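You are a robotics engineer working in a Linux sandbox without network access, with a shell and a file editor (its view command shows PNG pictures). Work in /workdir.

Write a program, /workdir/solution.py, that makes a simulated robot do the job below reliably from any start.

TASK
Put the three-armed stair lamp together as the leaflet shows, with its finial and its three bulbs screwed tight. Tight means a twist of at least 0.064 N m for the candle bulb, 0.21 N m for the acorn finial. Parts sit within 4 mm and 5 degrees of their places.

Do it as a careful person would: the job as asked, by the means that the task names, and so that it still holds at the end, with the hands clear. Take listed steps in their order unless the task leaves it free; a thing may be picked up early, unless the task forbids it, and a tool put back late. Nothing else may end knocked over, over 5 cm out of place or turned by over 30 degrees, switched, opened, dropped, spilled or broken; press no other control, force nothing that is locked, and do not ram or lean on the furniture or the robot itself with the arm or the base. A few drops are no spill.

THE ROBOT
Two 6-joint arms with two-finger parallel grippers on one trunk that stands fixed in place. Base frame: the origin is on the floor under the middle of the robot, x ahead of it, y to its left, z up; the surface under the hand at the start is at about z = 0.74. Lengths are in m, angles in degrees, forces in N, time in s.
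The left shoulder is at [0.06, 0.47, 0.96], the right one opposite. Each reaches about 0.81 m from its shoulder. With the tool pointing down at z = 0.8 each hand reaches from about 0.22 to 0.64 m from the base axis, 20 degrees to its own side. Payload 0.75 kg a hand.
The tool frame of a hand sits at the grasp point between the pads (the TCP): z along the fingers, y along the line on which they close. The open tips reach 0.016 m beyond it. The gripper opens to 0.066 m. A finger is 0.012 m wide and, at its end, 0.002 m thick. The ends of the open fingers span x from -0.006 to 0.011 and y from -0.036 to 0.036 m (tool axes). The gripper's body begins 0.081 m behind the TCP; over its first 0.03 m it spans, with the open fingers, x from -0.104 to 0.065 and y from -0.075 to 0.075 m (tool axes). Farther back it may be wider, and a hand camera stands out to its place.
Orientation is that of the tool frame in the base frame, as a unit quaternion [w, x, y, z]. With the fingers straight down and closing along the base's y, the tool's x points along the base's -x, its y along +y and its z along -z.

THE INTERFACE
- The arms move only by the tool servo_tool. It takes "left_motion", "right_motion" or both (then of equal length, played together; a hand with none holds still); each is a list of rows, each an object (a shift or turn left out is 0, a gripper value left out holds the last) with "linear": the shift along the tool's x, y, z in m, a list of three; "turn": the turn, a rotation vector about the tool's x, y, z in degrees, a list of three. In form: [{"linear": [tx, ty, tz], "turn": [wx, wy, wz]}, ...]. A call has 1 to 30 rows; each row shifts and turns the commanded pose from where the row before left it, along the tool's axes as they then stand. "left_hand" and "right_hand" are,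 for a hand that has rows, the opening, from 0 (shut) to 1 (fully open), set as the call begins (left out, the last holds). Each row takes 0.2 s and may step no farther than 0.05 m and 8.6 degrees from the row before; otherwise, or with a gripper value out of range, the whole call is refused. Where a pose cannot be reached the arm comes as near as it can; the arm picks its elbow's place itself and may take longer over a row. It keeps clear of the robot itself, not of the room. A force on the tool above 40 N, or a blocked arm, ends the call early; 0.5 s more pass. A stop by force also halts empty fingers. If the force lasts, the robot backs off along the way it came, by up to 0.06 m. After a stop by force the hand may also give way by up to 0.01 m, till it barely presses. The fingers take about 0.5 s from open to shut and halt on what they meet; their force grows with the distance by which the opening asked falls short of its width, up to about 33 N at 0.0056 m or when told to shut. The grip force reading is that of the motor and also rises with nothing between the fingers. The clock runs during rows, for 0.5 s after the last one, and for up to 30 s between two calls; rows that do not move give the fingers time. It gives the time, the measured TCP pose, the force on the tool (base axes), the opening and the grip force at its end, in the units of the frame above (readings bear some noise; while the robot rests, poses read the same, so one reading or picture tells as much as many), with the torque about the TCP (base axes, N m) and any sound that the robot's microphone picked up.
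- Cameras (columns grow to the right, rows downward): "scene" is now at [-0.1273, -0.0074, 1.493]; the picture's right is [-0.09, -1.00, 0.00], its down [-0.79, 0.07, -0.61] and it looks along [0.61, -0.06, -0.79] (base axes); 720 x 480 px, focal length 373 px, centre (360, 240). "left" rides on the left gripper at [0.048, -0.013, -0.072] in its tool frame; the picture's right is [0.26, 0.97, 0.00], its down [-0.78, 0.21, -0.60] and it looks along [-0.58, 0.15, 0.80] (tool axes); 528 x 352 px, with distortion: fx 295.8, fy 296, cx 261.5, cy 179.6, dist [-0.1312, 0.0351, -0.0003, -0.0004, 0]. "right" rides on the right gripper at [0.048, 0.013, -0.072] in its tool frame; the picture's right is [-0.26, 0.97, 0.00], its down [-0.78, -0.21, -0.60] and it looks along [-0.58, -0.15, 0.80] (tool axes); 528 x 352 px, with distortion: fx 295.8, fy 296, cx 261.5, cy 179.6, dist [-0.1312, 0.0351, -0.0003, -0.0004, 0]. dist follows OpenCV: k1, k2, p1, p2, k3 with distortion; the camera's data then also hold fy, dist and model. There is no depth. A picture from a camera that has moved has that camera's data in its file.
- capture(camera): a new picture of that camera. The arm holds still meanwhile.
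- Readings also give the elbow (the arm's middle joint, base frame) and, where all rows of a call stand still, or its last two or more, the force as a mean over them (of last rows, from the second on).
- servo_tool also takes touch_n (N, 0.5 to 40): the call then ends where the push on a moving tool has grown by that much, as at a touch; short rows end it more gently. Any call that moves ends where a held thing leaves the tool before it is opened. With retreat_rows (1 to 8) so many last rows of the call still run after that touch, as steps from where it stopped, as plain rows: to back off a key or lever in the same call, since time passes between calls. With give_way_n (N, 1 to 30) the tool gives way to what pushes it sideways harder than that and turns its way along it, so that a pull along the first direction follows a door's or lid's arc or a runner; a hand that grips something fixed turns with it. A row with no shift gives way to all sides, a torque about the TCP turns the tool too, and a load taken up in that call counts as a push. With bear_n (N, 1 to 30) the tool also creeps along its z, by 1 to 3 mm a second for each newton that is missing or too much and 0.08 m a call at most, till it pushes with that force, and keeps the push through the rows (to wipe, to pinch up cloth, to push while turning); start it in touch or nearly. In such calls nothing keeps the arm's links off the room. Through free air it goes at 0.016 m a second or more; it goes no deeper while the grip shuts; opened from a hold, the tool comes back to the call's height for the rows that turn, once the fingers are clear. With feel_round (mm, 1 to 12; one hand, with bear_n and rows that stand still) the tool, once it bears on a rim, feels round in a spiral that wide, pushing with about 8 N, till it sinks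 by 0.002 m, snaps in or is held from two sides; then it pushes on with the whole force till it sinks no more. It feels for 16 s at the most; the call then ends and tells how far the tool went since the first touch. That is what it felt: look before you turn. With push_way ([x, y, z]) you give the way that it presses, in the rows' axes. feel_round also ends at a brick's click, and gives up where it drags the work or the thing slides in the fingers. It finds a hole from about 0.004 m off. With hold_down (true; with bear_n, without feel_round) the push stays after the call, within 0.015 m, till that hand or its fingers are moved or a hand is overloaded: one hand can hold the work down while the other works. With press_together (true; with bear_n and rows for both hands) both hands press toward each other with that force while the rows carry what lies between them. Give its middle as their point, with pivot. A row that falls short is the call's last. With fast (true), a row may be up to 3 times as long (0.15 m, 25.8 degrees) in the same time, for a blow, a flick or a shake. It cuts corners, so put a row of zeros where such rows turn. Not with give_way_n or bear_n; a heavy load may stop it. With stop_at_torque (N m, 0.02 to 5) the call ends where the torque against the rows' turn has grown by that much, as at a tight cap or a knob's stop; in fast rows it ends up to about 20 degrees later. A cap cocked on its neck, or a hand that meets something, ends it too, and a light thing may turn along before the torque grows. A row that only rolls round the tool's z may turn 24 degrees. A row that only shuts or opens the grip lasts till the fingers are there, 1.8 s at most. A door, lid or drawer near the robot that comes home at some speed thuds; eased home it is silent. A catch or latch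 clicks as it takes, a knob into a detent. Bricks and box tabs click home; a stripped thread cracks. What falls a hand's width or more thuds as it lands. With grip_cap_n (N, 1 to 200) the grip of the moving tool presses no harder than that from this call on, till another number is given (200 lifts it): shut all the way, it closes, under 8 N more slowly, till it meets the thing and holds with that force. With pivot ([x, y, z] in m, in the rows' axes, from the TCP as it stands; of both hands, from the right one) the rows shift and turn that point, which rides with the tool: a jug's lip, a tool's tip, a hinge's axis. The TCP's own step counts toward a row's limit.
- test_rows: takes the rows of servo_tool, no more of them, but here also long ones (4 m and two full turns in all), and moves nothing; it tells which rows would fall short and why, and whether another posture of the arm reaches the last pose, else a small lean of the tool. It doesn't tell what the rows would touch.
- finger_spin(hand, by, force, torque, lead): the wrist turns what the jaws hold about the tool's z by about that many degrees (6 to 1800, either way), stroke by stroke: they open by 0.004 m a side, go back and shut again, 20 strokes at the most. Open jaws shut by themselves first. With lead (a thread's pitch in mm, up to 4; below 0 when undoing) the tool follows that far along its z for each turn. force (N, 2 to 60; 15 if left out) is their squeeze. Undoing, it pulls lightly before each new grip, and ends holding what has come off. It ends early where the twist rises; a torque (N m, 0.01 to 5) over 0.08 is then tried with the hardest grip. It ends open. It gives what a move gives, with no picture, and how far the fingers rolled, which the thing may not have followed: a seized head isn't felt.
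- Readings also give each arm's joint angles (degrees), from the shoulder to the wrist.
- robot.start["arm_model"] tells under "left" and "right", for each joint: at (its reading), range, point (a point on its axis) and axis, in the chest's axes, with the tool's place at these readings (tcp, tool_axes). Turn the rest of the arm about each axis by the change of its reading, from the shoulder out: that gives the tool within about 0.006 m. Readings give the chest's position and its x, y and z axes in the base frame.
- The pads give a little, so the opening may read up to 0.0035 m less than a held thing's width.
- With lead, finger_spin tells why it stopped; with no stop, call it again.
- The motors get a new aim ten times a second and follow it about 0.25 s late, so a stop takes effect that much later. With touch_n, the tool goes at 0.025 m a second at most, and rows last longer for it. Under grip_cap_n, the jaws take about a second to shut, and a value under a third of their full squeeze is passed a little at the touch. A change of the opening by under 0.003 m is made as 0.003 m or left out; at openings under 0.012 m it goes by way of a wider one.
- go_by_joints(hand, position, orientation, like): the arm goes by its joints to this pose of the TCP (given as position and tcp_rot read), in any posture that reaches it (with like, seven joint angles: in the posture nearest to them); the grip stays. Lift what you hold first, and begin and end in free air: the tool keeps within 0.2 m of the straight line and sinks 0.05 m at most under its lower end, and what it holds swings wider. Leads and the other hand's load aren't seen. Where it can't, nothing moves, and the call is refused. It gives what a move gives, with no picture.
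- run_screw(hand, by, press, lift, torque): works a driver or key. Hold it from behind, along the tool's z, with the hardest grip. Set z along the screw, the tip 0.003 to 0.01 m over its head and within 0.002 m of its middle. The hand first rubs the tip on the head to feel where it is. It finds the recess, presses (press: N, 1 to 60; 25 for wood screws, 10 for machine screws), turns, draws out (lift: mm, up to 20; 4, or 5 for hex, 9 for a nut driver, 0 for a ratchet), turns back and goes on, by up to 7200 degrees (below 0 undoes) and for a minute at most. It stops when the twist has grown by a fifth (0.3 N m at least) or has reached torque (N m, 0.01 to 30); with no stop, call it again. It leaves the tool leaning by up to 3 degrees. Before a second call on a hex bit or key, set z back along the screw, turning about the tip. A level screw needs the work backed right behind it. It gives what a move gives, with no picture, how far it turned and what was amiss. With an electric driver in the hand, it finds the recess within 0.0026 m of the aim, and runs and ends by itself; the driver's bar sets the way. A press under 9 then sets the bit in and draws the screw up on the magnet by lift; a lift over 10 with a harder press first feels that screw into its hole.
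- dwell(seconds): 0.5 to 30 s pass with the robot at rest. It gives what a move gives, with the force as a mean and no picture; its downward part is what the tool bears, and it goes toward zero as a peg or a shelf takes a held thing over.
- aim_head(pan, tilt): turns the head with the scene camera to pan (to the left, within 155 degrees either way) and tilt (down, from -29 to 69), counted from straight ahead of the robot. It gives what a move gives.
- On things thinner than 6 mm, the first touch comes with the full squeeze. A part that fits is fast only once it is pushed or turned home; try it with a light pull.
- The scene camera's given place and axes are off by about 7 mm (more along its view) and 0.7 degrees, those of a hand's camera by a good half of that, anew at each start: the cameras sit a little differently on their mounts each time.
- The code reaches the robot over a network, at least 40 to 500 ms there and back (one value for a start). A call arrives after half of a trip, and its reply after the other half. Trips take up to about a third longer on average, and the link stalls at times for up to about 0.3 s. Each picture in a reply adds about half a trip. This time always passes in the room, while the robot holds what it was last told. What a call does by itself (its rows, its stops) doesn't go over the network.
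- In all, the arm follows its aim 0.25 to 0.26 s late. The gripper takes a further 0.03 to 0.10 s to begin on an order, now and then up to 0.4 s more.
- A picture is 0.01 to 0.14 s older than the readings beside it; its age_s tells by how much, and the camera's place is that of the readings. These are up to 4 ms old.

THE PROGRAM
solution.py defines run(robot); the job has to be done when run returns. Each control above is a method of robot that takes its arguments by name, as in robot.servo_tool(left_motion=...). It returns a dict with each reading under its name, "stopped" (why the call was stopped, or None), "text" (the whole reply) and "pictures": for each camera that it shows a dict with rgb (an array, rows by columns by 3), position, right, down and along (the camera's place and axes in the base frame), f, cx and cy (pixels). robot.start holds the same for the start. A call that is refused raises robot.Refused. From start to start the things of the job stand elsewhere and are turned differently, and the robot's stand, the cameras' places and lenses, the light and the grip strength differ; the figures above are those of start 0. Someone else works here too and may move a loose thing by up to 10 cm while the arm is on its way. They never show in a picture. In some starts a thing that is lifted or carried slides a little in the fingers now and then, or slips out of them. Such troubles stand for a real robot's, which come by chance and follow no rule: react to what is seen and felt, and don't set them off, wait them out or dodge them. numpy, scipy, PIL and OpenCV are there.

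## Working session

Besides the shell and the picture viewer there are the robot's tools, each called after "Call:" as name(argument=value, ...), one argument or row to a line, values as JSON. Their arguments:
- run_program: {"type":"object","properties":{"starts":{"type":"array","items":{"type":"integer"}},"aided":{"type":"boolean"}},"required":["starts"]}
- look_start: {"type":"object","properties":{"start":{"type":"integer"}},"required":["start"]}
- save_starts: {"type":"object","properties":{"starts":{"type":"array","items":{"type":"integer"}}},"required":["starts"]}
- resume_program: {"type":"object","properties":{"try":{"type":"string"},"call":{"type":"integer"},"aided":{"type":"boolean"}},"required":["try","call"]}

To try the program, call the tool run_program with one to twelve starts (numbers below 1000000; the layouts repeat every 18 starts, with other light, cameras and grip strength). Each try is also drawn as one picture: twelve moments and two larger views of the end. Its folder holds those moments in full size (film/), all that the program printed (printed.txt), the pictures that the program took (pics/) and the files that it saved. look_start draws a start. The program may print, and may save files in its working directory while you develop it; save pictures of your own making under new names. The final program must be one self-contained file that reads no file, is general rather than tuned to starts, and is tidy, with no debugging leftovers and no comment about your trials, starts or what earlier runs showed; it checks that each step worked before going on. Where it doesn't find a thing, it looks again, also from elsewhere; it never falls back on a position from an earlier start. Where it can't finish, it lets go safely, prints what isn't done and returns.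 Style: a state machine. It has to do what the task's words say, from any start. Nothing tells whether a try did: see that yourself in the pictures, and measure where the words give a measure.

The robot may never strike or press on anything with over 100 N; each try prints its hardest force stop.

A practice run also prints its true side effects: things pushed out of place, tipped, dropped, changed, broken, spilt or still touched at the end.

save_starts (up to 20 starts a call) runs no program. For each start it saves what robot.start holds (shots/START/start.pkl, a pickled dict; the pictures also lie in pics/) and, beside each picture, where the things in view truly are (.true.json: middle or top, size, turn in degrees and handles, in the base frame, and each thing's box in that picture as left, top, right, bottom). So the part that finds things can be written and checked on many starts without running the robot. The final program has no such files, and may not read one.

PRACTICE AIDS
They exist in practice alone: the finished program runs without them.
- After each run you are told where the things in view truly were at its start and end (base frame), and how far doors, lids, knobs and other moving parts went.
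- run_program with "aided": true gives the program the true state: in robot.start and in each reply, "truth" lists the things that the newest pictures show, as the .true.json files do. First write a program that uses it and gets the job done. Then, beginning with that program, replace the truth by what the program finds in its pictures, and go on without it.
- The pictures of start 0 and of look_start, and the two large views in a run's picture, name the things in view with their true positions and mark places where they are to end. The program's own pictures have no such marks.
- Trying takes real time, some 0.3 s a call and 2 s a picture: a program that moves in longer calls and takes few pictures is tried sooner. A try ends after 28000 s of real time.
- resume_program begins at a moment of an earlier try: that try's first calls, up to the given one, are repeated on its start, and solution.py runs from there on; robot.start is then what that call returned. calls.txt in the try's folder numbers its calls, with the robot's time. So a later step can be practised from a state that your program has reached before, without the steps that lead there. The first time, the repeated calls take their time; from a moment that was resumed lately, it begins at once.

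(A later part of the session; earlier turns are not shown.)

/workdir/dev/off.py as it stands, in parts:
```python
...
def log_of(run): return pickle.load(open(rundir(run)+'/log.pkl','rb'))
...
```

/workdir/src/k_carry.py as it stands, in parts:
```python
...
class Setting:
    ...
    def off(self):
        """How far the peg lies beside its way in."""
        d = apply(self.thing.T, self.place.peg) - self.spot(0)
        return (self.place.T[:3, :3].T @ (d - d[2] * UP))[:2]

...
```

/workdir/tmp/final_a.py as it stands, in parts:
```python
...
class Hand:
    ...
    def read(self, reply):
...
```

```bash
cd /workdir && python3 dev/lg.py 040_start164 838 872 -c | cut -c1-250 | head -60; echo; python3 dev/lg.py 040_start164 119 157 | cut -c1-200 | head -40
```

```text
838 > servo_tool left rows3 {'left_hand': 0.7424242424242424, 'grip_cap_n': 200} t1293 p[249.7 129.9 884. ] F[ 0.9 -1.5  0.3] M[-0.03 -0.01 -0.03] w48.9 g0 
839 > servo_tool left rows3 {'left_hand': 0.7424242424242424, 'grip_cap_n': 200} t1294 p[249.7 129.6 883.7] F[ 1.1 -2.5  0.6] M[ 0.02  0.05 -0.01] w48.9 g0 
840 > servo_tool left rows6 {} t1296 p[248.9 130.7 934.3] F[ 0.2  0.7 -1. ] M[-0.01  0.    0.05] w48.9 g0 
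840 STATE choose_job
840 STATE take
840 take bulb 12 right pitch 60.0 yaw 0.0 cost 2.28 [40.15 44.86 84.5   1.21 76.05 -5.53]
841 > go_by_joints left rows0 {} t1299 p[ 339.4  290.  1008.2] F[ 2.4 -2.5  0.8] M[-0.01 -0.04  0.03] w48.9 g0 
842 > go_by_joints left rows0 {} t1301 p[ 322.3  446.1 1059.7] F[ 2.8 -0.6  0.9] M[ 0.02 -0.01  0.  ] w48.9 g0 
843 > servo_tool right rows3 {'right_hand': 0.7424242424242424, 'grip_cap_n': 200} t1302 p[ 319.8 -448.1 1059. ] F[-0.5 -0.2  0. ] M[ 0.01  0.01 -0.02] w48.4 g0 
844 > go_by_joints right rows0 {} t1303 p[ 399.4 -326.4  969.1] F[-2.5 -1.9 -1.2] M[-0.01 -0.03 -0.02] w48.4 g0 
845 > go_by_joints right rows0 {} t1305 p[ 378.  -193.4  805.3] F[-2.7 -2.8 -0.1] M[-0.05 -0.04 -0.01] w48.4 g0 
846 > capture right
846 revise bulb 1.01 1.01 1.0
847 > servo_tool right rows3 {} t1307 p[ 370.9 -200.7  784.4] F[-0.1  1.6  1. ] M[-0.04  0.03 -0.05] w48.4 g0 
848 > capture right
849 > servo_tool right rows6 {} t1309 p[ 363.2 -209.   762.2] F[1.3 0.3 8.2] M[0.68 0.15 0.03] w48.4 g0 
849 TROUBLE the right hand has run into something
849 STATE recover
850 > dwell right rows0 {'seconds': 0.5} t1310 p[ 363.6 -209.1  762.1] F[ 0.1 -0.4  8.2] M[0.67 0.18 0.03] w48.4 g0 
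851 > servo_tool right rows3 {'right_hand': 0.7424242424242424, 'grip_cap_n': 200} t1311 p[ 363.6 -209.1  762. ] F[ 0.7 -0.3  8.5] M[0.58 0.16 0.03] w48.4 g0 
852 > servo_tool right rows7 {} t1313 p[ 380.1 -195.   807.7] F[ 1.2  0.7 -1.4] M[-0.04  0.02 -0.01] w48.4 g0 
852 STATE choose_job
852 STATE survey
853 > go_by_joints right rows0 {} t1314 p[ 400.3 -326.4  970.2] F[3.8 2.3 0.3] M[0.04 0.04 0.03] w48.4 g0 
854 > go_by_joints right rows0 {} t1316 p[ 322.8 -447.7 1059.7] F[2.1 1.8 0.7] M[-0.01  0.07  0.  ] w48.4 g0 
855 > aim_head right rows0 {'pan': 15, 'tilt': 55} t1317 p[ 321.6 -448.  1058.9] F[2.4 0.5 1. ] M[-0.02  0.    0.  ] w48.4 g0 
856 > capture scene
856 STATE choose_job
856 STATE take
856 take bulb 12 right pitch 67.5 yaw 0.0 cost 0.87 [39.92 39.97 92.09  1.61 66.04 -5.69]
857 > servo_tool right rows3 {'right_hand': 0.7424242424242424, 'grip_cap_n': 200} t1320 p[ 321.4 -448.1 1058.8] F[0.7 0.7 1.7] M[-0.02  0.   -0.03] w48.4 g0 
858 > go_by_joints right rows0 {} t1321 p[ 394.1 -328.6  964.4] F[-3.3 -1.8 -0.8] M[-0.05  0.   -0.04] w48.4 g0 
859 > go_by_joints right rows0 {} t1323 p[ 373.3 -197.3  809.4] F[-2.8 -1.8  0.6] M[-0.05  0.04 -0.02] w48.4 g0 
860 > capture right
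860 revise bulb 0.99 0.99 1.0
861 > servo_tool right rows3 {} t1325 p[ 367.2 -203.1  787.5] F[0.7 1.4 1.4] M[-0.01  0.04 -0.05] w48.4 g0 
862 > capture right
863 > servo_tool right rows6 {} t1327 p[ 365.  -210.4  759.5] F[1.  0.5 0.5] M[ 0.01  0.04 -0.07] w48.4 g0 
864 > servo_tool right rows3 {} t1328 p[ 363.2 -210.3  760.6] F[-1.1 -1.6  0.5] M[0.02 0.02 0.02] w48.4 g0 
864 settled [ 0.13  0.56 -0.27 -0.44 -0.66  0.01]
865 > servo_tool right rows7 {'right_hand': 0.0, 'grip_cap_n': 16} t1331 p[ 363.3 -209.9  760.5] F[-0.1 -1.9  2.4] M[-0.01  0.02  0.03] w25.3 g16 
865 grip 25.3 27.0
866 > servo_tool right rows6 {} t1333 p[ 362.1 -210.6  801.6] F[ 1.2  2.  -1.9] M[-0.05 -0.1   0.01] w25.3 g15 
867 > capture right
867 in hand [ 0.64 -0.95  0.01  0.18  0.33  0.08] sag [-0.09  0.64  0.89 -0.03 -0.62 -0.09]
867 STATE set_down
867 put bulb on arm [362.05 -17.05 843.19] cost 10.28 [ 75.55  52.25  63.82 -61.63  87.41 115.03]
868 > go_by_joints right rows0 {} t1335 p[ 388.5 -132.5  930.1] F[-2.8 -3.9 -0.1] M[0.04 0.02 0.04] w25.3 g16 
869 > go_by_joints right rows0 {} t1336 p[355.  -17.7 972.7] F[-0.7 -5.5 -1.1] M[0.01 0.06 0.08] w25.3 g15 
870 > go_by_joints right rows0 {} t1337 p[355.1 -19.6 914.1] F[0.8 0.9 1.8] M[-0.07 -0.01 -0.05] w25.3 g16 
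871 > capture right
871   seen [-0.7  -2.68 37.66] virtual [-0.94 -4.   38.23] tilt [-0.16  1.48  0.02] F [-0.79  0.89  1.81] e 0.9
872 > servo_tool right rows3 {} t1339 p[357.3 -20.7 899.8] F[-0.3 -0.4  0.1] M[0.03 0.05 0.05] w25.3 g16 

119 STATE choose_job
119 site [350.  90.] cost 11.79 False ['arm']
119 STATE take
119 take arm 7 right pitch -45.0 yaw 30.0 cost 1.27 [ 60.61  62.16  48.71  47.35  39.54 110.92]
130 settled [-0.35  0.07 -0.59  3.78  1.79 -1.92]
131 grip 16.8 21.2
133 in hand [-5.66  5.05 -0.48  8.8   4.91 -4.75] sag [ 0.03  1.68  0.69 -0.42  0.24  0.05]
133 STATE set_down
133 TROUBLE the arm cannot be set down as it is held
133 STATE recover
134 STATE put_aside
134 STATE set_down
134 TROUBLE the arm cannot be set down as it is held
134 STATE recover
135 STATE put_aside
135 STATE set_down
135 put arm on None [302.98 178.45 804.04] cost 4.77 [ 62.72  66.81  35.24  30.85  48.08 125.91]
137   seen [ 0.76  0.   38.17] virtual [ 0.72 -1.26 37.97] tilt [ 0.04 -0.18 -0.  ] F [ 6.93 -0.78 -0.39] e 0.7
139   seen [-0.09  0.14 13.54] virtual [-0.28 -0.51 13.41] tilt [ 0.11 -0.17  0.04] F [-0.07  0.51 -0.6 ] e 0.3
142   hover [1.97 1.06 2.75] virtual [1.96 1.06 2.76] tilt [ 0.14 -0.86 -0.02] F [-7.68  2.33 -1.2 ] e 1.4
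143   pressed [-2.49  1.39  2.53] virtual [ 0.01  0.05 -3.03] tilt [ 0.27 -0.03 -0.25] F [ 7.57 -1.09 -1.09] e 1.1
144   pressed [-2.52 -0.15  2.79] virtual [ 0.    0.01 -2.98] tilt [ 0.28 -0.1  -0.13] F [3.7  0.01 0.  ] e 0.4
145   pressed [-2.29 -0.24  1.83] virtual [ 0.    0.   -2.98] tilt [ 0.23 -0.17 -0.15] F [-5.11  1.31  1.2 ] e 0.9
146   seen [-2.16 -0.06  2.39] virtual [-0.01 -0.5  -2.92] tilt [ 0.22 -0.26 -0.21] F [-5.11  1.31  1.2 ] e 0.9
146 STATE let_go
151 released False None 0.22 [([0.3, 0.228, 0.759], -100.0, 57, [0.716, 0.803])]
152 STATE choose_job
152 STATE inspect
157 find arm 7 0.78 False [293.08 227.42 759.78]
157 STATE choose_job
157 site [350.  90.] cost 11.8 False ['arm']
157 STATE take
157 take arm 7 left pitch -75.0 yaw 105.0 cost 0.41 [ 39.51  26.44 117.67  30.24  47.36   8.79]
```

Call:
run_program(
  starts=[167,168,169,170,171,172,173,174,175,176,177,178],
  aided=true,
)

```text
start 167: the program ran to its end; ended at 1771 s after 988 calls; force stops 0; side effects: none; picture: runs/041_start167/film.png
truly, at the start (base frame, m): lamp foot middle [0.506, 0.113, 0.834], turned 178.0 degrees; lamp arm middle [0.343, 0.5, 0.771], turned -71.0 degrees; fluted shade middle [0.553, -0.227, 0.78], turned 77.0 degrees; lamp arm middle [0.493, 0.5, 0.771], turned 180.0 degrees; fluted shade middle [0.335, -0.338, 0.78], turned -90.0 degrees; lamp arm middle [0.359, 0.277, 0.771], turned 90.0 degrees; fluted shade middle [0.665, -0.246, 0.78], turned -138.0 degrees; hub cover middle [0.321, 0.147, 0.754], turned 170.0 degrees; turned column middle [0.389, 0.369, 0.77], turned 85.0 degrees; candle bulb middle [0.348, -0.245, 0.753], turned 157.0 degrees; candle bulb middle [0.409, -0.022, 0.753], turned 159.0 degrees; candle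 bulb middle [0.554, -0.358, 0.753], turned 33.0 degrees; acorn finial middle [0.318, -0.099, 0.754], turned 56.0 degrees; bulb holder middle [0.44, -0.2, 0.75], turned -90.0 degrees
truly, at the end (base frame, m): lamp foot middle [0.371, 0.153, 0.834], turned -170.0 degrees; lamp arm middle [0.302, 0.179, 0.824], turned 158.0 degrees; fluted shade middle [0.269, 0.193, 0.865], turned -155.0 degrees; lamp arm middle [0.428, 0.2, 0.824], turned 39.0 degrees; fluted shade middle [0.456, 0.221, 0.865], turned 169.0 degrees; lamp arm middle [0.383, 0.08, 0.824], turned -81.0 degrees; fluted shade middle [0.388, 0.046, 0.865], turned -95.0 degrees; hub cover middle [0.371, 0.153, 0.842], turned -149.0 degrees; turned column middle [0.371, 0.153, 0.886], turned 67.0 degrees; candle bulb middle [0.455, 0.222, 0.879], turned 82.0 degrees; candle bulb middle [0.389, 0.045, 0.879], turned -79.0 degrees; candle bulb middle [0.269, 0.192, 0.879], turned -83.0 degrees; acorn finial middle [0.371, 0.153, 0.935], turned -42.0 degrees; arm holder middle [0.489, 0.35, 0.757], turned -90.0 degrees; bulb holder middle [0.44, -0.2, 0.75], turned -90.0 degrees
The lamp is together.

start 168: the program ran to its end; ended at 760 s after 500 calls; force stops 2, the hardest at 40 N; side effects: lamp bulb block was pushed out of place; picture: runs/041_start168/film.png
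truly, at the start (base frame, m): lamp foot middle [0.492, -0.005, 0.834], turned -99.0 degrees; lamp arm middle [0.416, 0.457, 0.759], turned -101.0 degrees; fluted shade middle [0.58, -0.196, 0.78], turned 145.0 degrees; lamp arm middle [0.585, 0.418, 0.771], turned 168.0 degrees; fluted shade middle [0.339, -0.21, 0.78], turned -61.0 degrees; lamp arm middle [0.514, 0.215, 0.785], turned 2.0 degrees; fluted shade middle [0.478, -0.452, 0.78], turned -169.0 degrees; hub cover middle [0.365, 0.249, 0.754], turned -149.0 degrees; turned column middle [0.307, 0.388, 0.77], turned 160.0 degrees; candle bulb middle [0.323, -0.365, 0.753], turned 103.0 degrees; candle bulb middle [0.534, -0.321, 0.753], turned -10.0 degrees; candle bulb middle [0.334, -0.037, 0.753], turned -89.0 degrees; acorn finial middle [0.331, 0.1, 0.754], turned 144.0 degrees; arm holder middle [0.506, 0.295, 0.757], turned -88.0 degrees; bulb holder middle [0.44, -0.25, 0.75], turned -90.0 degrees; leaflet middle [0.693, 0.131, 0.873], turned -89.0 degrees
truly, at the end (base frame, m): lamp foot middle [0.323, 0.137, 0.834], turned -102.0 degrees; lamp arm middle [0.273, 0.082, 0.823], turned -132.0 degrees; fluted shade middle [0.501, -0.288, 0.78], turned 150.0 degrees; lamp arm middle [0.449, 0.134, 0.759], turned 24.0 degrees; fluted shade middle [0.288, -0.296, 0.78], turned -90.0 degrees; lamp arm middle [0.301, 0.207, 0.824], turned 108.0 degrees; fluted shade middle [0.478, -0.452, 0.78], turned -169.0 degrees; hub cover middle [0.325, 0.493, 0.754], turned -112.0 degrees; turned column middle [0.307, 0.388, 0.77], turned 160.0 degrees; candle bulb middle [0.316, -0.434, 0.753], turned 75.0 degrees; candle bulb middle [0.533, -0.327, 0.753], turned -90.0 degrees; candle bulb middle [0.341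, -0.337, 0.753], turned 149.0 degrees; acorn finial middle [0.362, 0.338, 0.754], turned 110.0 degrees; bulb holder middle [0.402, -0.33, 0.75], turned -70.0 degrees; arm holder middle [0.44, 0.293, 0.757], turned -110.0 degrees
Setback: the left arm did not get where it was sent: stopped (left hand): the held thing left the tool; the commanded pose is now the measured one.
Setback: the left hand was stopped: stopped in row 15 (left hand): the arm was blocked (hand on something outside); the commanded pose is now the measured one.
Setback: no room to set the arm in as it is held.
Setback: the arm does not show in the fingers as it should.
Setback: the arm does not show in the fingers as it should.
Setback: the right arm did not get where it was sent: stopped (right hand): the force on the tool passed its limit at 40 N (the readings are from after the stop); the commanded pose is now the measured one.
Setback: the right hand has run into something.
Setback: the right arm did not get where it was sent: stopped (right hand): the force on the tool passed its limit at 40 N (the readings are from after the stop); the commanded pose is now the measured one.
Setback: the right hand has run into something.
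Setback: the left hand has run into something.
Setback: the right hand has run into something.
Setback: the left hand has run into something.
Setback: the right hand has run into something.
Setback: the right hand has run into something.
Not done: shade, shade, shade, arm, cover, bulb, bulb, bulb, column, finial.

start 169: the program ran to its end; ended at 1590 s after 963 calls; force stops 0; side effects: none; picture: runs/041_start169/film.png
truly, at the start (base frame, m): lamp foot middle [0.515, 0.154, 0.834], turned -9.0 degrees; lamp arm middle [0.63, 0.538, 0.771], turned -162.0 degrees; fluted shade middle [0.572, -0.051, 0.78], turned -132.0 degrees; lamp arm middle [0.412, 0.298, 0.771], turned 23.0 degrees; fluted shade middle [0.556, -0.307, 0.78], turned -179.0 degrees; lamp arm middle [0.473, 0.57, 0.771], turned -31.0 degrees; fluted shade middle [0.404, -0.154, 0.78], turned 168.0 degrees; hub cover middle [0.377, 0.146, 0.754], turned 89.0 degrees; turned column middle [0.401, 0.421, 0.77], turned -34.0 degrees; candle bulb middle [0.412, -0.071, 0.753], turned -103.0 degrees; candle bulb middle [0.433, 0.015, 0.753], turned -66.0 degrees; candle bulb middle [0.356, 0.025, 0.753], turned 70.0 degrees; acorn finial middle [0.494, 0.02, 0.754], turned -180.0 degrees; bulb holder middle [0.49, -0.15, 0.75], turned -90.0 degrees
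truly, at the end (base frame, m): lamp foot middle [0.417, 0.211, 0.834], turned -12.0 degrees; lamp arm middle [0.433, 0.283, 0.824], turned 77.0 degrees; fluted shade middle [0.313, 0.179, 0.865], turned -72.0 degrees; lamp arm middle [0.471, 0.161, 0.824], turned -43.0 degrees; fluted shade middle [0.442, 0.317, 0.865], turned 33.0 degrees; lamp arm middle [0.346, 0.189, 0.824], turned -163.0 degrees; fluted shade middle [0.497, 0.137, 0.865], turned 171.0 degrees; hub cover middle [0.417, 0.211, 0.842], turned 43.0 degrees; turned column middle [0.416, 0.211, 0.886], turned -64.0 degrees; candle bulb middle [0.312, 0.179, 0.879], turned -108.0 degrees; candle bulb middle [0.442, 0.317, 0.879], turned 31.0 degrees; candle bulb middle [0.497, 0.137, 0.879], turned 62.0 degrees; acorn finial middle [0.417, 0.211, 0.935], turned -33.0 degrees; arm holder middle [0.538, 0.396, 0.757], turned -91.0 degrees
The lamp is together.

start 170: the program ran to its end; ended at 1566 s after 1010 calls; force stops 0; side effects: none; picture: runs/041_start170/film.png
truly, at the start (base frame, m): lamp foot middle [0.435, 0.135, 0.834], turned 19.0 degrees; lamp arm middle [0.537, 0.522, 0.763], turned -33.0 degrees; fluted shade middle [0.301, -0.3, 0.78], turned 53.0 degrees; lamp arm middle [0.457, 0.431, 0.785], turned -6.0 degrees; fluted shade middle [0.43, -0.363, 0.78], turned -46.0 degrees; lamp arm middle [0.449, 0.352, 0.785], turned -6.0 degrees; fluted shade middle [0.585, -0.209, 0.78], turned -167.0 degrees; hub cover middle [0.286, 0.31, 0.754], turned -52.0 degrees; turned column middle [0.306, 0.501, 0.77], turned 174.0 degrees; candle bulb middle [0.478, -0.206, 0.753], turned 137.0 degrees; candle bulb middle [0.411, -0.28, 0.753], turned -77.0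 degrees; candle bulb middle [0.27, 0.052, 0.753], turned 135.0 degrees; acorn finial middle [0.308, -0.166, 0.754], turned 39.0 degrees; bulb holder middle [0.39, -0.15, 0.75], turned -90.0 degrees; leaflet middle [0.654, 0.13, 0.873], turned -90.0 degrees; arm holder middle [0.451, 0.432, 0.757], turned -96.0 degrees
truly, at the end (base frame, m): lamp foot middle [0.324, 0.114, 0.834], turned 15.0 degrees; lamp arm middle [0.304, 0.185, 0.824], turned 105.0 degrees; fluted shade middle [0.428, 0.083, 0.865], turned -100.0 degrees; lamp arm middle [0.395, 0.094, 0.824], turned -16.0 degrees; fluted shade middle [0.296, 0.22, 0.865], turned 150.0 degrees; lamp arm middle [0.271, 0.063, 0.824], turned -136.0 degrees; fluted shade middle [0.246, 0.038, 0.865], turned -126.0 degrees; hub cover middle [0.324, 0.114, 0.842], turned -69.0 degrees; turned column middle [0.324, 0.114, 0.886], turned 95.0 degrees; candle bulb middle [0.295, 0.219, 0.879], turned -12.0 degrees; candle bulb middle [0.429, 0.084, 0.879], turned 69.0 degrees; candle bulb middle [0.245, 0.038, 0.879], turned -19.0 degrees; acorn finial middle [0.324, 0.114, 0.935], turned 146.0 degrees; arm holder middle [0.451, 0.433, 0.757], turned -96.0 degrees; bulb holder middle [0.39, -0.15, 0.75], turned -90.0 degrees
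The lamp is together.

start 171: the program ran to its end; ended at 1559 s after 919 calls; force stops 0; side effects: none; picture: runs/041_start171/film.png
truly, at the start (base frame, m): lamp foot middle [0.498, 0.066, 0.834], turned -100.0 degrees; lamp arm middle [0.444, 0.505, 0.771], turned 42.0 degrees; fluted shade middle [0.526, -0.126, 0.78], turned 11.0 degrees; lamp arm middle [0.47, 0.339, 0.785], turned -16.0 degrees; fluted shade middle [0.422, -0.416, 0.78], turned -81.0 degrees; lamp arm middle [0.448, 0.262, 0.785], turned -16.0 degrees; fluted shade middle [0.691, -0.336, 0.78], turned -44.0 degrees; hub cover middle [0.33, 0.017, 0.754], turned -82.0 degrees; turned column middle [0.608, 0.377, 0.77], turned -19.0 degrees; candle bulb middle [0.631, -0.231, 0.753], turned -69.0 degrees; candle bulb middle [0.376, -0.093, 0.753], turned 72.0 degrees; candle bulb middle [0.522, -0.332, 0.753], turned 49.0 degrees; acorn finial middle [0.314, -0.211, 0.754], turned 9.0 degrees; bulb holder middle [0.44, -0.25, 0.75], turned -90.0 degrees; arm holder middle [0.465, 0.34, 0.757], turned -106.0 degrees; leaflet middle [0.704, 0.03, 0.873], turned -90.0 degrees
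truly, at the end (base frame, m): lamp foot middle [0.349, 0.095, 0.834], turned -95.0 degrees; lamp arm middle [0.318, 0.163, 0.824], turned 114.0 degrees; fluted shade middle [0.285, 0.007, 0.865], turned 45.0 degrees; lamp arm middle [0.306, 0.036, 0.824], turned -126.0 degrees; fluted shade middle [0.459, 0.086, 0.865], turned 167.0 degrees; lamp arm middle [0.423, 0.089, 0.824], turned -5.0 degrees; fluted shade middle [0.305, 0.195, 0.865], turned -55.0 degrees; hub cover middle [0.349, 0.096, 0.842], turned -133.0 degrees; turned column middle [0.349, 0.095, 0.886], turned -76.0 degrees; candle bulb middle [0.285, 0.007, 0.879], turned -60.0 degrees; candle bulb middle [0.458, 0.086, 0.879], turned -71.0 degrees; candle bulb middle [0.304, 0.195, 0.879], turned -149.0 degrees; acorn finial middle [0.349, 0.095, 0.935], turned 121.0 degrees; arm holder middle [0.465, 0.341, 0.757], turned -106.0 degrees; bulb holder middle [0.44, -0.25, 0.75], turned -90.0 degrees
Setback: the left hand was stopped: stopped in row 6 (left hand): the held thing left the tool; the commanded pose is now the measured one.
Setback: the left hand was stopped: stopped in row 9 (left hand): the held thing left the tool; the commanded pose is now the measured one.
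Setback: the bulb does not seem to sit in its place.
The lamp is together.

start 172: the program ran to its end; ended at 1860 s after 1089 calls; force stops 0; side effects: none; picture: runs/041_start172/film.png
truly, at the start (base frame, m): lamp foot middle [0.51, 0.002, 0.834], turned 15.0 degrees; lamp arm middle [0.613, 0.447, 0.771], turned 81.0 degrees; fluted shade middle [0.64, -0.414, 0.78], turned 10.0 degrees; lamp arm middle [0.548, 0.281, 0.779], turned -3.0 degrees; fluted shade middle [0.598, -0.155, 0.78], turned 125.0 degrees; lamp arm middle [0.379, 0.46, 0.771], turned -2.0 degrees; fluted shade middle [0.715, -0.272, 0.78], turned -140.0 degrees; hub cover middle [0.397, 0.161, 0.754], turned 4.0 degrees; turned column middle [0.594, 0.137, 0.77], turned 32.0 degrees; candle bulb middle [0.481, -0.384, 0.753], turned -81.0 degrees; candle bulb middle [0.599, -0.316, 0.753], turned 67.0 degrees; candle bulb middle [0.412, -0.248, 0.753], turned -130.0 degrees; acorn finial middle [0.386, 0.032, 0.754], turned -123.0 degrees; bulb holder middle [0.49, -0.25, 0.75], turned -90.0 degrees
truly, at the end (base frame, m): lamp foot middle [0.384, 0.167, 0.834], turned 17.0 degrees; lamp arm middle [0.363, 0.238, 0.824], turned 106.0 degrees; fluted shade middle [0.308, 0.087, 0.865], turned 117.0 degrees; lamp arm middle [0.333, 0.113, 0.824], turned -134.0 degrees; fluted shade middle [0.352, 0.272, 0.865], turned -80.0 degrees; lamp arm middle [0.456, 0.152, 0.824], turned -11.0 degrees; fluted shade middle [0.491, 0.144, 0.865], turned -29.0 degrees; hub cover middle [0.384, 0.166, 0.842], turned -154.0 degrees; turned column middle [0.384, 0.167, 0.886], turned 32.0 degrees; candle bulb middle [0.353, 0.271, 0.879], turned 22.0 degrees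; candle bulb middle [0.309, 0.088, 0.879], turned -73.0 degrees; candle bulb middle [0.491, 0.145, 0.879], turned -121.0 degrees; acorn finial middle [0.384, 0.167, 0.935], turned 150.0 degrees; arm holder middle [0.511, 0.338, 0.757], turned -90.0 degrees; bulb holder middle [0.49, -0.25, 0.75], turned -90.0 degrees
Setback: no room to set the finial in as it is held.
Setback: no room to set the finial in as it is held.
Setback: the finial cannot be set down as it is held.
Setback: the finial cannot be set down as it is held.
Setback: the left hand was stopped: stopped in row 5 (left hand): the held thing left the tool; the commanded pose is now the measured one.
Setback: the finial lies otherwise than it seemed.
Setback: the shade does not seem to sit in its place.
The lamp is together.

start 173: the program ran to its end; ended at 1716 s after 1017 calls; force stops 0; side effects: none; picture: runs/041_start173/film.png
truly, at the start (base frame, m): lamp foot middle [0.413, 0.089, 0.834], turned 88.0 degrees; lamp arm middle [0.495, 0.467, 0.763], turned -72.0 degrees; fluted shade middle [0.358, -0.08, 0.78], turned 3.0 degrees; lamp arm middle [0.507, 0.318, 0.785], turned -1.0 degrees; fluted shade middle [0.554, -0.215, 0.78], turned 153.0 degrees; lamp arm middle [0.505, 0.238, 0.785], turned -1.0 degrees; fluted shade middle [0.348, -0.42, 0.78], turned 53.0 degrees; hub cover middle [0.353, 0.274, 0.754], turned -93.0 degrees; turned column middle [0.294, 0.093, 0.77], turned -70.0 degrees; candle bulb middle [0.484, -0.02, 0.753], turned -102.0 degrees; candle bulb middle [0.457, -0.069, 0.753], turned 138.0 degrees; candle bulb middle [0.735, -0.26, 0.753], turned 132.0 degrees; acorn finial middle [0.355, -0.202, 0.754], turned 28.0 degrees;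 bulb holder middle [0.44, -0.25, 0.75], turned -90.0 degrees; leaflet middle [0.688, 0.058, 0.873], turned -90.0 degrees
truly, at the end (base frame, m): lamp foot middle [0.367, 0.139, 0.834], turned 88.0 degrees; lamp arm middle [0.407, 0.201, 0.824], turned 57.0 degrees; fluted shade middle [0.426, 0.231, 0.865], turned 165.0 degrees; lamp arm middle [0.293, 0.141, 0.824], turned 178.0 degrees; fluted shade middle [0.419, 0.043, 0.865], turned -118.0 degrees; lamp arm middle [0.402, 0.074, 0.824], turned -61.0 degrees; fluted shade middle [0.258, 0.142, 0.865], turned -99.0 degrees; hub cover middle [0.367, 0.139, 0.842], turned -10.0 degrees; turned column middle [0.366, 0.139, 0.886], turned -23.0 degrees; candle bulb middle [0.419, 0.043, 0.879], turned -46.0 degrees; candle bulb middle [0.426, 0.231, 0.879], turned 50.0 degrees; candle bulb middle [0.258, 0.142, 0.879], turned -138.0 degrees; acorn finial middle [0.367, 0.139, 0.935], turned 146.0 degrees; arm holder middle [0.501, 0.318, 0.757], turned -92.0 degrees; bulb holder middle [0.44, -0.25, 0.75], turned -90.0 degrees
The lamp is together.

start 174: the program ran to its end; ended at 1608 s after 1007 calls; force stops 0; side effects: none; picture: runs/041_start174/film.png
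truly, at the start (base frame, m): lamp foot middle [0.413, 0.08, 0.834], turned 115.0 degrees; lamp arm middle [0.428, 0.544, 0.771], turned -140.0 degrees; fluted shade middle [0.259, -0.119, 0.78], turned -97.0 degrees; lamp arm middle [0.437, 0.368, 0.785], turned -6.0 degrees; fluted shade middle [0.583, -0.216, 0.78], turned -152.0 degrees; lamp arm middle [0.538, 0.481, 0.771], turned -85.0 degrees; fluted shade middle [0.288, -0.267, 0.78], turned 153.0 degrees; hub cover middle [0.286, 0.348, 0.754], turned -104.0 degrees; turned column middle [0.278, 0.246, 0.77], turned 36.0 degrees; candle bulb middle [0.51, -0.362, 0.753], turned -180.0 degrees; candle bulb middle [0.264, -0.004, 0.753], turned 108.0 degrees; candle bulb middle [0.487, -0.231, 0.753], turned 167.0 degrees; acorn finial middle [0.352, -0.362, 0.754], turned -91.0 degrees; bulb holder middle [0.39, -0.2, 0.75], turned -90.0 degrees; leaflet middle [0.641, 0.078, 0.873], turned -92.0 degrees; arm holder middle [0.431, 0.369, 0.757], turned -96.0 degrees
truly, at the end (base frame, m): lamp foot middle [0.348, 0.156, 0.834], turned 116.0 degrees; lamp arm middle [0.408, 0.113, 0.824], turned -36.0 degrees; fluted shade middle [0.436, 0.092, 0.865], turned 92.0 degrees; lamp arm middle [0.281, 0.124, 0.824], turned -155.0 degrees; fluted shade middle [0.25, 0.109, 0.865], turned 157.0 degrees; lamp arm middle [0.354, 0.229, 0.824], turned 85.0 degrees; fluted shade middle [0.357, 0.265, 0.865], turned 108.0 degrees; hub cover middle [0.347, 0.156, 0.842], turned -138.0 degrees; turned column middle [0.347, 0.156, 0.886], turned 50.0 degrees; candle bulb middle [0.25, 0.109, 0.879], turned -116.0 degrees; candle bulb middle [0.357, 0.265, 0.879], turned -4.0 degrees; candle bulb middle [0.437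, 0.093, 0.879], turned -131.0 degrees; acorn finial middle [0.348, 0.156, 0.935], turned 171.0 degrees; arm holder middle [0.43, 0.369, 0.757], turned -96.0 degrees; bulb holder middle [0.39, -0.203, 0.75], turned -90.0 degrees
The lamp is together.

start 175: the program ran to its end; ended at 2001 s after 1089 calls; force stops 0; side effects: none; picture: runs/041_start175/film.png
truly, at the start (base frame, m): lamp foot middle [0.487, 0.113, 0.834], turned -99.0 degrees; lamp arm middle [0.561, 0.499, 0.779], turned -92.0 degrees; fluted shade middle [0.335, 0.03, 0.78], turned -22.0 degrees; lamp arm middle [0.352, 0.285, 0.771], turned -129.0 degrees; fluted shade middle [0.329, -0.257, 0.78], turned 63.0 degrees; lamp arm middle [0.521, 0.279, 0.779], turned 4.0 degrees; fluted shade middle [0.555, -0.056, 0.78], turned -90.0 degrees; hub cover middle [0.311, 0.136, 0.754], turned -87.0 degrees; turned column middle [0.35, 0.422, 0.77], turned 72.0 degrees; candle bulb middle [0.465, -0.038, 0.753], turned 172.0 degrees; candle bulb middle [0.343, -0.072, 0.753], turned -15.0 degrees; candle bulb middle [0.343, -0.155, 0.753], turned -65.0 degrees; acorn finial middle [0.456, -0.387, 0.754], turned -22.0 degrees; bulb holder middle [0.44, -0.2, 0.75], turned -90.0 degrees
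truly, at the end (base frame, m): lamp foot middle [0.347, 0.11, 0.834], turned -100.0 degrees; lamp arm middle [0.3, 0.053, 0.824], turned -129.0 degrees; fluted shade middle [0.312, 0.213, 0.865], turned 57.0 degrees; lamp arm middle [0.323, 0.18, 0.824], turned 109.0 degrees; fluted shade middle [0.455, 0.093, 0.865], turned -96.0 degrees; lamp arm middle [0.42, 0.098, 0.824], turned -9.0 degrees; fluted shade middle [0.277, 0.026, 0.865], turned -109.0 degrees; hub cover middle [0.346, 0.11, 0.842], turned -107.0 degrees; turned column middle [0.346, 0.11, 0.886], turned 13.0 degrees; candle bulb middle [0.278, 0.026, 0.879], turned -11.0 degrees; candle bulb middle [0.311, 0.213, 0.879], turned 19.0 degrees; candle bulb middle [0.455, 0.092, 0.879], turned -113.0 degrees; acorn finial middle [0.347, 0.11, 0.935], turned 150.0 degrees; arm holder middle [0.503, 0.386, 0.757], turned -83.0 degrees; bulb holder middle [0.44, -0.2, 0.75], turned -90.0 degrees
Setback: the right hand was stopped: stopped in row 6 (right hand): the held thing left the tool; the commanded pose is now the measured one.
Setback: the bulb does not seem to sit in its place.
Setback: the shade does not seem to sit in its place.
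The lamp is together.

start 176: the program ran to its end; ended at 1663 s after 956 calls; force stops 0; side effects: none; picture: runs/041_start176/film.png
truly, at the start (base frame, m): lamp foot middle [0.476, -0.004, 0.834], turned 156.0 degrees; lamp arm middle [0.522, 0.422, 0.771], turned 166.0 degrees; fluted shade middle [0.524, -0.15, 0.78], turned -123.0 degrees; lamp arm middle [0.514, 0.291, 0.785], turned -3.0 degrees; fluted shade middle [0.523, -0.308, 0.78], turned -3.0 degrees; lamp arm middle [0.519, 0.201, 0.765], turned 133.0 degrees; fluted shade middle [0.346, -0.181, 0.78], turned -178.0 degrees; hub cover middle [0.348, 0.252, 0.754], turned 81.0 degrees; turned column middle [0.329, 0.427, 0.77], turned 95.0 degrees; candle bulb middle [0.72, -0.294, 0.753], turned -75.0 degrees; candle bulb middle [0.315, 0.061, 0.753], turned -146.0 degrees; candle bulb middle [0.333, -0.331, 0.753], turned 114.0 degrees; acorn finial middle [0.585, -0.228, 0.754], turned -31.0 degrees; bulb holder middle [0.44, -0.25, 0.75], turned -90.0 degrees; arm holder middle [0.509, 0.291, 0.757], turned -93.0 degrees; leaflet middle [0.701, 0.022, 0.873], turned -90.0 degrees
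truly, at the end (base frame, m): lamp foot middle [0.327, 0.065, 0.834], turned 146.0 degrees; lamp arm middle [0.296, 0.132, 0.824], turned 114.0 degrees; fluted shade middle [0.265, -0.024, 0.865], turned 98.0 degrees; lamp arm middle [0.285, 0.004, 0.824], turned -125.0 degrees; fluted shade middle [0.436, 0.059, 0.865], turned 155.0 degrees; lamp arm middle [0.401, 0.06, 0.824], turned -4.0 degrees; fluted shade middle [0.28, 0.165, 0.865], turned 36.0 degrees; hub cover middle [0.327, 0.065, 0.842], turned 18.0 degrees; turned column middle [0.327, 0.066, 0.886], turned 49.0 degrees; candle bulb middle [0.281, 0.164, 0.879], turned 169.0 degrees; candle bulb middle [0.265, -0.025, 0.879], turned -180.0 degrees; candle bulb middle [0.436, 0.058, 0.879], turned -88.0 degrees; acorn finial middle [0.327, 0.065, 0.935], turned 102.0 degrees; bulb holder middle [0.44, -0.25, 0.75], turned -90.0 degrees; arm holder middle [0.509, 0.291, 0.757], turned -93.0 degrees
The lamp is together.

start 177: the program ran to its end; ended at 2229 s after 1302 calls; force stops 0; side effects: none; picture: runs/041_start177/film.png
truly, at the start (base frame, m): lamp foot middle [0.446, 0.074, 0.834], turned 4.0 degrees; lamp arm middle [0.316, 0.454, 0.771], turned -10.0 degrees; fluted shade middle [0.308, -0.09, 0.78], turned 114.0 degrees; lamp arm middle [0.45, 0.342, 0.785], turned 0.0 degrees; fluted shade middle [0.267, -0.307, 0.78], turned -42.0 degrees; lamp arm middle [0.453, 0.17, 0.759], turned 174.0 degrees; fluted shade middle [0.623, -0.351, 0.78], turned 56.0 degrees; hub cover middle [0.268, 0.2, 0.754], turned -171.0 degrees; turned column middle [0.456, 0.567, 0.77], turned 90.0 degrees; candle bulb middle [0.45, -0.046, 0.753], turned -109.0 degrees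; candle bulb middle [0.579, -0.201, 0.753], turned -20.0 degrees; candle bulb middle [0.41, -0.374, 0.753], turned -109.0 degrees; acorn finial middle [0.382, -0.046, 0.754], turned -99.0 degrees; bulb holder middle [0.39, -0.2, 0.75], turned -90.0 degrees; arm holder middle [0.444, 0.342, 0.757], turned -90.0 degrees; leaflet middle [0.654, 0.08, 0.873], turned -90.0 degrees
truly, at the end (base frame, m): lamp foot middle [0.319, 0.089, 0.834], turned -2.0 degrees; lamp arm middle [0.253, 0.055, 0.824], turned -153.0 degrees; fluted shade middle [0.323, 0.198, 0.865], turned 38.0 degrees; lamp arm middle [0.322, 0.163, 0.824], turned 88.0 degrees; fluted shade middle [0.41, 0.031, 0.865], turned -178.0 degrees; lamp arm middle [0.381, 0.049, 0.824], turned -33.0 degrees; fluted shade middle [0.223, 0.039, 0.865], turned -7.0 degrees; hub cover middle [0.319, 0.088, 0.842], turned 21.0 degrees; turned column middle [0.319, 0.089, 0.886], turned 19.0 degrees; candle bulb middle [0.411, 0.03, 0.879], turned -33.0 degrees; candle bulb middle [0.323, 0.198, 0.879], turned 36.0 degrees; candle bulb middle [0.222, 0.039, 0.879], turned -169.0 degrees; acorn finial middle [0.319, 0.089, 0.935], turned 161.0 degrees; arm holder middle [0.443, 0.342, 0.757], turned -91.0 degrees; bulb holder middle [0.39, -0.2, 0.75], turned -90.0 degrees
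Setback: the arm cannot be set down as it is held.
Setback: the arm cannot be set down as it is held.
Setback: the left arm did not get where it was sent: stopped (left hand): the held thing left the tool; the commanded pose is now the measured one.
Setback: the cover does not seem to sit in its place.
Setback: the shade does not find its way in.
Setback: the shade does not find its way in.
The lamp is together.

start 178: the program ran to its end; ended at 1951 s after 1128 calls; force stops 0; side effects: none; picture: runs/041_start178/film.png
truly, at the start (base frame, m): lamp foot middle [0.47, 0.019, 0.834], turned -4.0 degrees; lamp arm middle [0.487, 0.461, 0.771], turned 104.0 degrees; fluted shade middle [0.349, -0.119, 0.78], turned -75.0 degrees; lamp arm middle [0.533, 0.263, 0.779], turned 64.0 degrees; fluted shade middle [0.584, -0.273, 0.78], turned -172.0 degrees; lamp arm middle [0.363, 0.443, 0.771], turned 21.0 degrees; fluted shade middle [0.383, -0.4, 0.78], turned -89.0 degrees; hub cover middle [0.335, 0.265, 0.754], turned -157.0 degrees; turned column middle [0.299, 0.102, 0.77], turned 32.0 degrees; candle bulb middle [0.648, -0.394, 0.753], turned 136.0 degrees; candle bulb middle [0.549, -0.156, 0.753], turned -31.0 degrees; candle bulb middle [0.31, -0.277, 0.753], turned 93.0 degrees; acorn finial middle [0.333, 0.0, 0.754], turned 106.0 degrees; bulb holder middle [0.44, -0.25, 0.75], turned -90.0 degrees; arm holder middle [0.489, 0.3, 0.757], turned -90.0 degrees; leaflet middle [0.704, 0.03, 0.873], turned -90.0 degrees
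truly, at the end (base frame, m): lamp foot middle [0.354, 0.135, 0.834], turned -12.0 degrees; lamp arm middle [0.409, 0.085, 0.824], turned -43.0 degrees; fluted shade middle [0.379, 0.241, 0.865], turned -153.0 degrees; lamp arm middle [0.284, 0.112, 0.824], turned -162.0 degrees; fluted shade middle [0.251, 0.1, 0.865], turned -50.0 degrees; lamp arm middle [0.37, 0.207, 0.824], turned 77.0 degrees; fluted shade middle [0.436, 0.061, 0.865], turned 125.0 degrees; hub cover middle [0.354, 0.135, 0.842], turned -121.0 degrees; turned column middle [0.355, 0.135, 0.886], turned 41.0 degrees; candle bulb middle [0.25, 0.101, 0.879], turned -132.0 degrees; candle bulb middle [0.379, 0.241, 0.879], turned 38.0 degrees; candle bulb middle [0.435, 0.061, 0.879], turned -96.0 degrees; acorn finial middle [0.354, 0.135, 0.935], turned -148.0 degrees; arm holder middle [0.489, 0.3, 0.757], turned -90.0 degrees; bulb holder middle [0.44, -0.25, 0.75], turned -90.0 degrees
Setback: the shade does not find its way in.
Setback: the shade does not find its way in.
The lamp is together.
```

```bash
cd /workdir && python3 dev/brief.py 041_start168 | cut -c1-330
```

```text
== 041_start168 500
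50 site [340. 90.] cost 17.09 False ['cover', 'bulb', 'finial']
50 cover 10 l p0 y330 c0.0 ->None(330,490) c0.0 relT  lean 0/0
80 site [340. 90.] cost 11.61 False ['bulb', 'finial']
80 finial 15 l p-90 y180 c0.47 ->None(388,312) c0.37 relT  lean 90/90
108 site [340. 90.] cost 9.13 False ['bulb']
108 bulb 11 r p-90 y180 c0.79 ->None(341,-279) c0.58 relT  lean 89/86
138 site [340. 90.] cost 6.63 False []
138 foot 3 r p30 y60 c0.3 relT  lean 0/0
167 site [335.39 92.37] cost 5.56 True []
167 arm 8 l p25 y180 c0.22 ->foot(308,198) c1.35 !!183 the left arm did not get where it was sent: stopped (left hand
191 site [335.34 92.35] cost 2.57 True []
191 arm 9 l p25 y180 c1.1 ->foot(308,198) c1.28 relT [-1.53 2.89 13.4 ] lean 2/2
227 arm 9 l p20 y180 c0.61 push [3.19 -3.94 1.18]
244 arm 7 l p-52 y60 c0.33 ->None(447,-23) c0.26 relT  lean 56/57
271 arm 7 l p20 y180 c4.81 ->foot(258,16) c4.45 relT [-1.53 -0.48 13.77] lean 2/2
304 arm 7 l p20 y180 c0.71 push [-0.03 -0.56 1.3 ]
320 arm 8 l p-60 y45 c1.21 ->None(447,-23) c1.15 !!336 the left hand was stopped: stopped in row 15 (left hand): the  ->None(447,-23) c1.57 !!340 no room to set the arm in as it is held ->None(483,52) c1.11 !!347 the arm does not show in the fingers as it should ->None(483,52) c0.95 !!351 the arm does not show in the fingers as 
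```

```bash
cd /workdir && python3 dev/lg.py 041_start168 320 420 | cut -c1-210 | grep -v "STATE \(choose_job\|recover\)" | head -90
```

```text
320 STATE take
320 take arm 8 left pitch -60.0 yaw 45.0 cost 1.21 [ -7.75  44.99  85.33  55.45  44.   149.43]
329 settled [ 0.22  0.04  0.03 -0.07 -0.71  0.33]
330 grip 20.1 21.2
332 in hand [-0.48  0.55 -0.13  0.45  0.45 -0.13] sag [ 0.1   1.44  0.71 -0.46 -0.2  -0.11]
332 STATE set_down
332 put arm on None [446.71 -23.08 779.2 ] cost 1.15 [ 59.2   55.68  61.42 -35.9   48.08 -34.23]
336 TROUBLE the left hand was stopped: stopped in row 15 (left hand): the arm was blocked (hand on something outside); the commanded pose is now the measured one
337 STATE put_aside
337 STATE set_down
337 put arm on None [446.71 -23.08 779.2 ] cost 1.57 [ 59.15  55.71  61.39 -35.89  48.06 -34.19]
340 regain (0.4559421044471513, array([-23.17,  21.96,  -3.33,   5.36,   5.65,  -3.64]))
340   seen [ 3.94  2.5  27.2 ] virtual [ 3.73 24.4  12.36] tilt [-23.89  21.93  -2.73] F [-4.72  1.   -6.01] e 0.7
340 TROUBLE no room to set the arm in as it is held
341 STATE put_aside
341 STATE set_down
341 put arm on None [483.08  51.71 779.2 ] cost 1.11 [ 54.03  59.72  54.1  -37.08  67.35  37.26]
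344 regain (0.4177272283560795, array([ 0.34,  1.07,  0.94,  0.5 , -0.11, -0.03]))
344   seen [ 0.85 -0.29 38.55] virtual [ 2.07 31.08 22.42] tilt [0.12 1.09 0.9 ] F [-4.53 -1.67  2.73] e 0.7
347 regain (0.36876652729925985, array([-11.6 ,  11.74,   0.38,   2.94,   2.76,  -1.63]))
347 TROUBLE the arm does not show in the fingers as it should
348 STATE put_aside
348 STATE set_down
348 put arm on None [483.08  51.71 779.2 ] cost 0.95 [ 53.92  59.1   55.3  -37.15  66.23  36.32]
351 regain (0.3658143538195897, array([ 23.95, -16.02,   3.81, -10.66, -14.46,  -5.31]))
351 TROUBLE the arm does not show in the fingers as it should
352 STATE put_aside
352 STATE set_down
352 put arm on None [510.   119.6  803.87] cost 2.24 [ 35.56  38.64  87.57   5.88  28.18 170.72]
356 regain (0.4305740422059281, array([-17.25,  14.37,  13.95,   2.11,   5.14, -13.55]))
356   seen [ 2.83  5.31 23.75] virtual [ 3.04  4.98 23.75] tilt [-16.89  14.57  13.83] F [-3.  -3.9 -2.9] e 0.6
358   seen [ 1.72 -1.2  11.47] virtual [ 1.66 -1.31 11.44] tilt [4.29 2.59 8.99] F [ 4.3  5.1 -0.7] e 1.0
363   hover [0.25 0.51 4.26] virtual [0.25 0.51 4.26] tilt [-0.61  0.56 -0.66] F [-3.8 -2.9 -0.3] e 0.7
364   pressed [-0.22 -0.99 -1.79] virtual [ 0.    0.04 -2.68] tilt [-1.4   1.22 -0.78] F [-1.8 -1.   0.3] e 0.4
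365   seen [-0.41 -1.35 -0.7 ] virtual [-0.12 -0.54 -1.53] tilt [-1.07  0.35 -0.47] F [-1.8 -1.   0.3] e 0.4
365 STATE let_go
370 released False None 1.33 []
371 STATE inspect
374 find arm 8 0.88 False [460.68 100.8  760.29]
374 STATE inspect
376 find arm 8 0.82 False [460.65 101.15 759.21]
376 STATE inspect
378 find arm holder 1 0.55 False [442.31 273.69 757.1 ]
378 STATE inspect
381 STATE inspect
387 find bulb holder 2 0.87 False [ 398.18 -336.33  750.46]
387 STATE inspect
389 find shade 4 0.57 False [ 643.48 -166.81  770.33]
389 STATE inspect
391 find shade 4 0.38 False [ 592.08 -173.08  778.97]
391 find shade 4 0.46 False [ 752.24 -162.74  780.08]
393 find shade 4 0.34 False [ 563.21 -181.48  769.07]
393 find shade 4 0.45 False [ 528.52 -136.9   777.9 ]
393 STATE survey
397 find shade 4 0.57 False [ 512.71 -137.89  779.94]
397 STATE inspect
400 find shade 5 0.62 False [ 393.47 -159.95  769.24]
400 STATE inspect
402 find shade 5 0.5 False [ 398.29 -156.76  780.04]
402 find shade 5 0.54 False [487.47 -32.76 769.27]
404 find shade 5 0.42 False [ 397.87 -156.83  780.23]
404 find shade 5 0.52 False [490.21   9.16 769.37]
404 STATE survey
408 find shade 5 0.56 False [442.63 -71.49 769.34]
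408 STATE inspect
411 find shade 4 0.46 False [515.77 -63.37 768.52]
411 find shade 4 0.47 False [529.64 -32.08 769.47]
413 find shade 4 0.41 False [ 497.03 -166.6   779.35]
413 find shade 4 0.48 False [517.34  61.38 780.11]
413 STATE survey
417 find shade 4 0.56 False [ 623.48 -147.09  769.29]
417 STATE inspect
419 TROUBLE the right arm did not get where it was sent: stopped (right hand): the force on the tool passed its limit at 40 N (the readings are from after the stop); the commanded pose is now the measured one
420 STATE inspect
```

```bash
cd /workdir && rm -f tmp/a.png; python3 dev/lg.py 041_start168 330 342 -c | cut -c1-200 | grep ">" ; python3 dev/ov.py 041_start168 "320 328 332 339 340 343 346 355 370 374 378 387" 4 0.75
```

```text
330 > servo_tool left rows7 {'left_hand': 0.0, 'grip_cap_n': 200} t495 p[612.7 428.7 784.5] F[-3.7  0.   1.4] M[0.02 0.   0.09] w20.1 g27 
331 > servo_tool left rows7 {} t497 p[610.7 427.9 821.5] F[-0.4  0.  -3.5] M[ 0.02 -0.05  0.  ] w20.1 g27 
332 > capture left
333 > go_by_joints left rows0 {} t499 p[609.1 426.7 918.1] F[-0.8 -0.3 -3. ] M[0.04 0.   0.  ] w19.0 g27 
334 > go_by_joints left rows0 {} t502 p[565.3 212.  884.5] F[ 6.4 -2.  -1.7] M[0.   0.06 0.04] w18.9 g27 
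335 > go_by_joints REFUSED it found no way there; nothing moved
336 > servo_tool left rows30 {} t505 p[556.3 170.7 873.9] F[ 3.8 -1.5 -1.1] M[0.03 0.03 0.  ] w18.9 g27 stopped in row 15 (left hand): the arm was blocked (hand on something outside); the commanded po
337 > dwell right rows0 {'seconds': 0.5} t506 p[ 320.9 -447.9 1059. ] F[-0.2  0.2 -0.7] M[0.   0.01 0.  ] w29.8 g0 
338 > go_by_joints left rows0 {} t508 p[451.   -9.4 799.4] F[ 4.5 -5.6 -2.8] M[-0.02  0.2   0.14] w18.9 g27 
339 > capture left
340 > capture left
341 > dwell right rows0 {'seconds': 0.5} t513 p[ 320.9 -447.9 1059. ] F[0.6 0.5 0.8] M[0.   0.   0.02] w29.8 g0 
342 > go_by_joints left rows0 {} t514 p[486.5  69.7 811.1] F[-3.1  4.6  0. ] M[-0.04  0.03 -0.04] w18.9 g27 Traceback (most recent call last):
  File "/workdir/dev/ov.py", line 7, in <module>
    want=eval(a[1]); cols=int(a[2]) if len(a)>2 else 2; sc=float(a[3]) if len(a)>3 else 1
  File "<string>", line 1
    320 328 332 339 340 343 346 355 370 374 378 387
        ^^^
SyntaxError: invalid syntax
```

```bash
cd /workdir && rm -f tmp/a.png; python3 dev/ov.py 041_start168 "[319,328,332,339,340,343,346,355,370,374,378,387]" 4 0.75; python3 - <<'EOF'
exec(open('/workdir/dev/off.py').read())
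L=log_of('041_start168')
for k in range(330,339):
    c=L['calls'][k-1]
    if c[0] in('go_by_joints','servo_tool'):
        print(k,c[0],{a:np.round(b,3) for a,b in c[1].items() if a in('like','position')}, c[2] if isinstance(c[2],str) else (c[2]['left_joint angles'],c[2]['left_elbow']))
EOF
```

```text
['328 left', '332 left', '339 left', '340 left', '343 left', '346 left', '355 left', '370 left', '374 left', '378 left', '387 right']
330 servo_tool {} ([-7.5, 44.6, 0.0, 85.7, 55.7, 43.3, 148.9], [0.311, 0.5029, 1.1319])
331 servo_tool {} ([-7.5, 40.2, 0.0, 85.8, 51.9, 46.5, 153.7], [0.297, 0.501, 1.151])
333 go_by_joints {'position': array([0.61, 0.42, 0.94]), 'like': array([ -7.28,  28.76,   0.  ,  80.56,  43.73,  56.35, 166.49])} ([-7.6, 30.9, 0.0, 81.7, 44.0, 56.2, 165.8], [0.2631, 0.4968, 1.187])
334 go_by_joints {'position': array([0.57, 0.2 , 0.91]), 'like': array([26.09, 36.48,  0.  , 65.89,  4.81, 62.52, 64.38])} ([25.6, 38.9, 0.0, 66.0, 4.7, 62.9, 64.8], [0.2721, 0.3689, 1.156])
335 go_by_joints {'position': array([ 0.45, -0.02,  0.83]), 'like': array([ 59.47,  50.93,   0.  ,  60.27, -33.76,  51.21, -37.9 ])} it found no way there; nothing moved
336 servo_tool {} ([32.5, 40.6, 0.0, 65.2, -4.8, 59.6, 38.6], [0.2629, 0.341, 1.1491])
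338 go_by_joints {'position': array([ 0.45, -0.02,  0.83]), 'like': array([ 59.41,  50.96,   0.  ,  60.23, -33.75,  51.19, -37.86])} ([58.8, 53.6, 0.0, 60.2, -33.5, 51.5, -37.2], [0.203, 0.233, 1.09])
```

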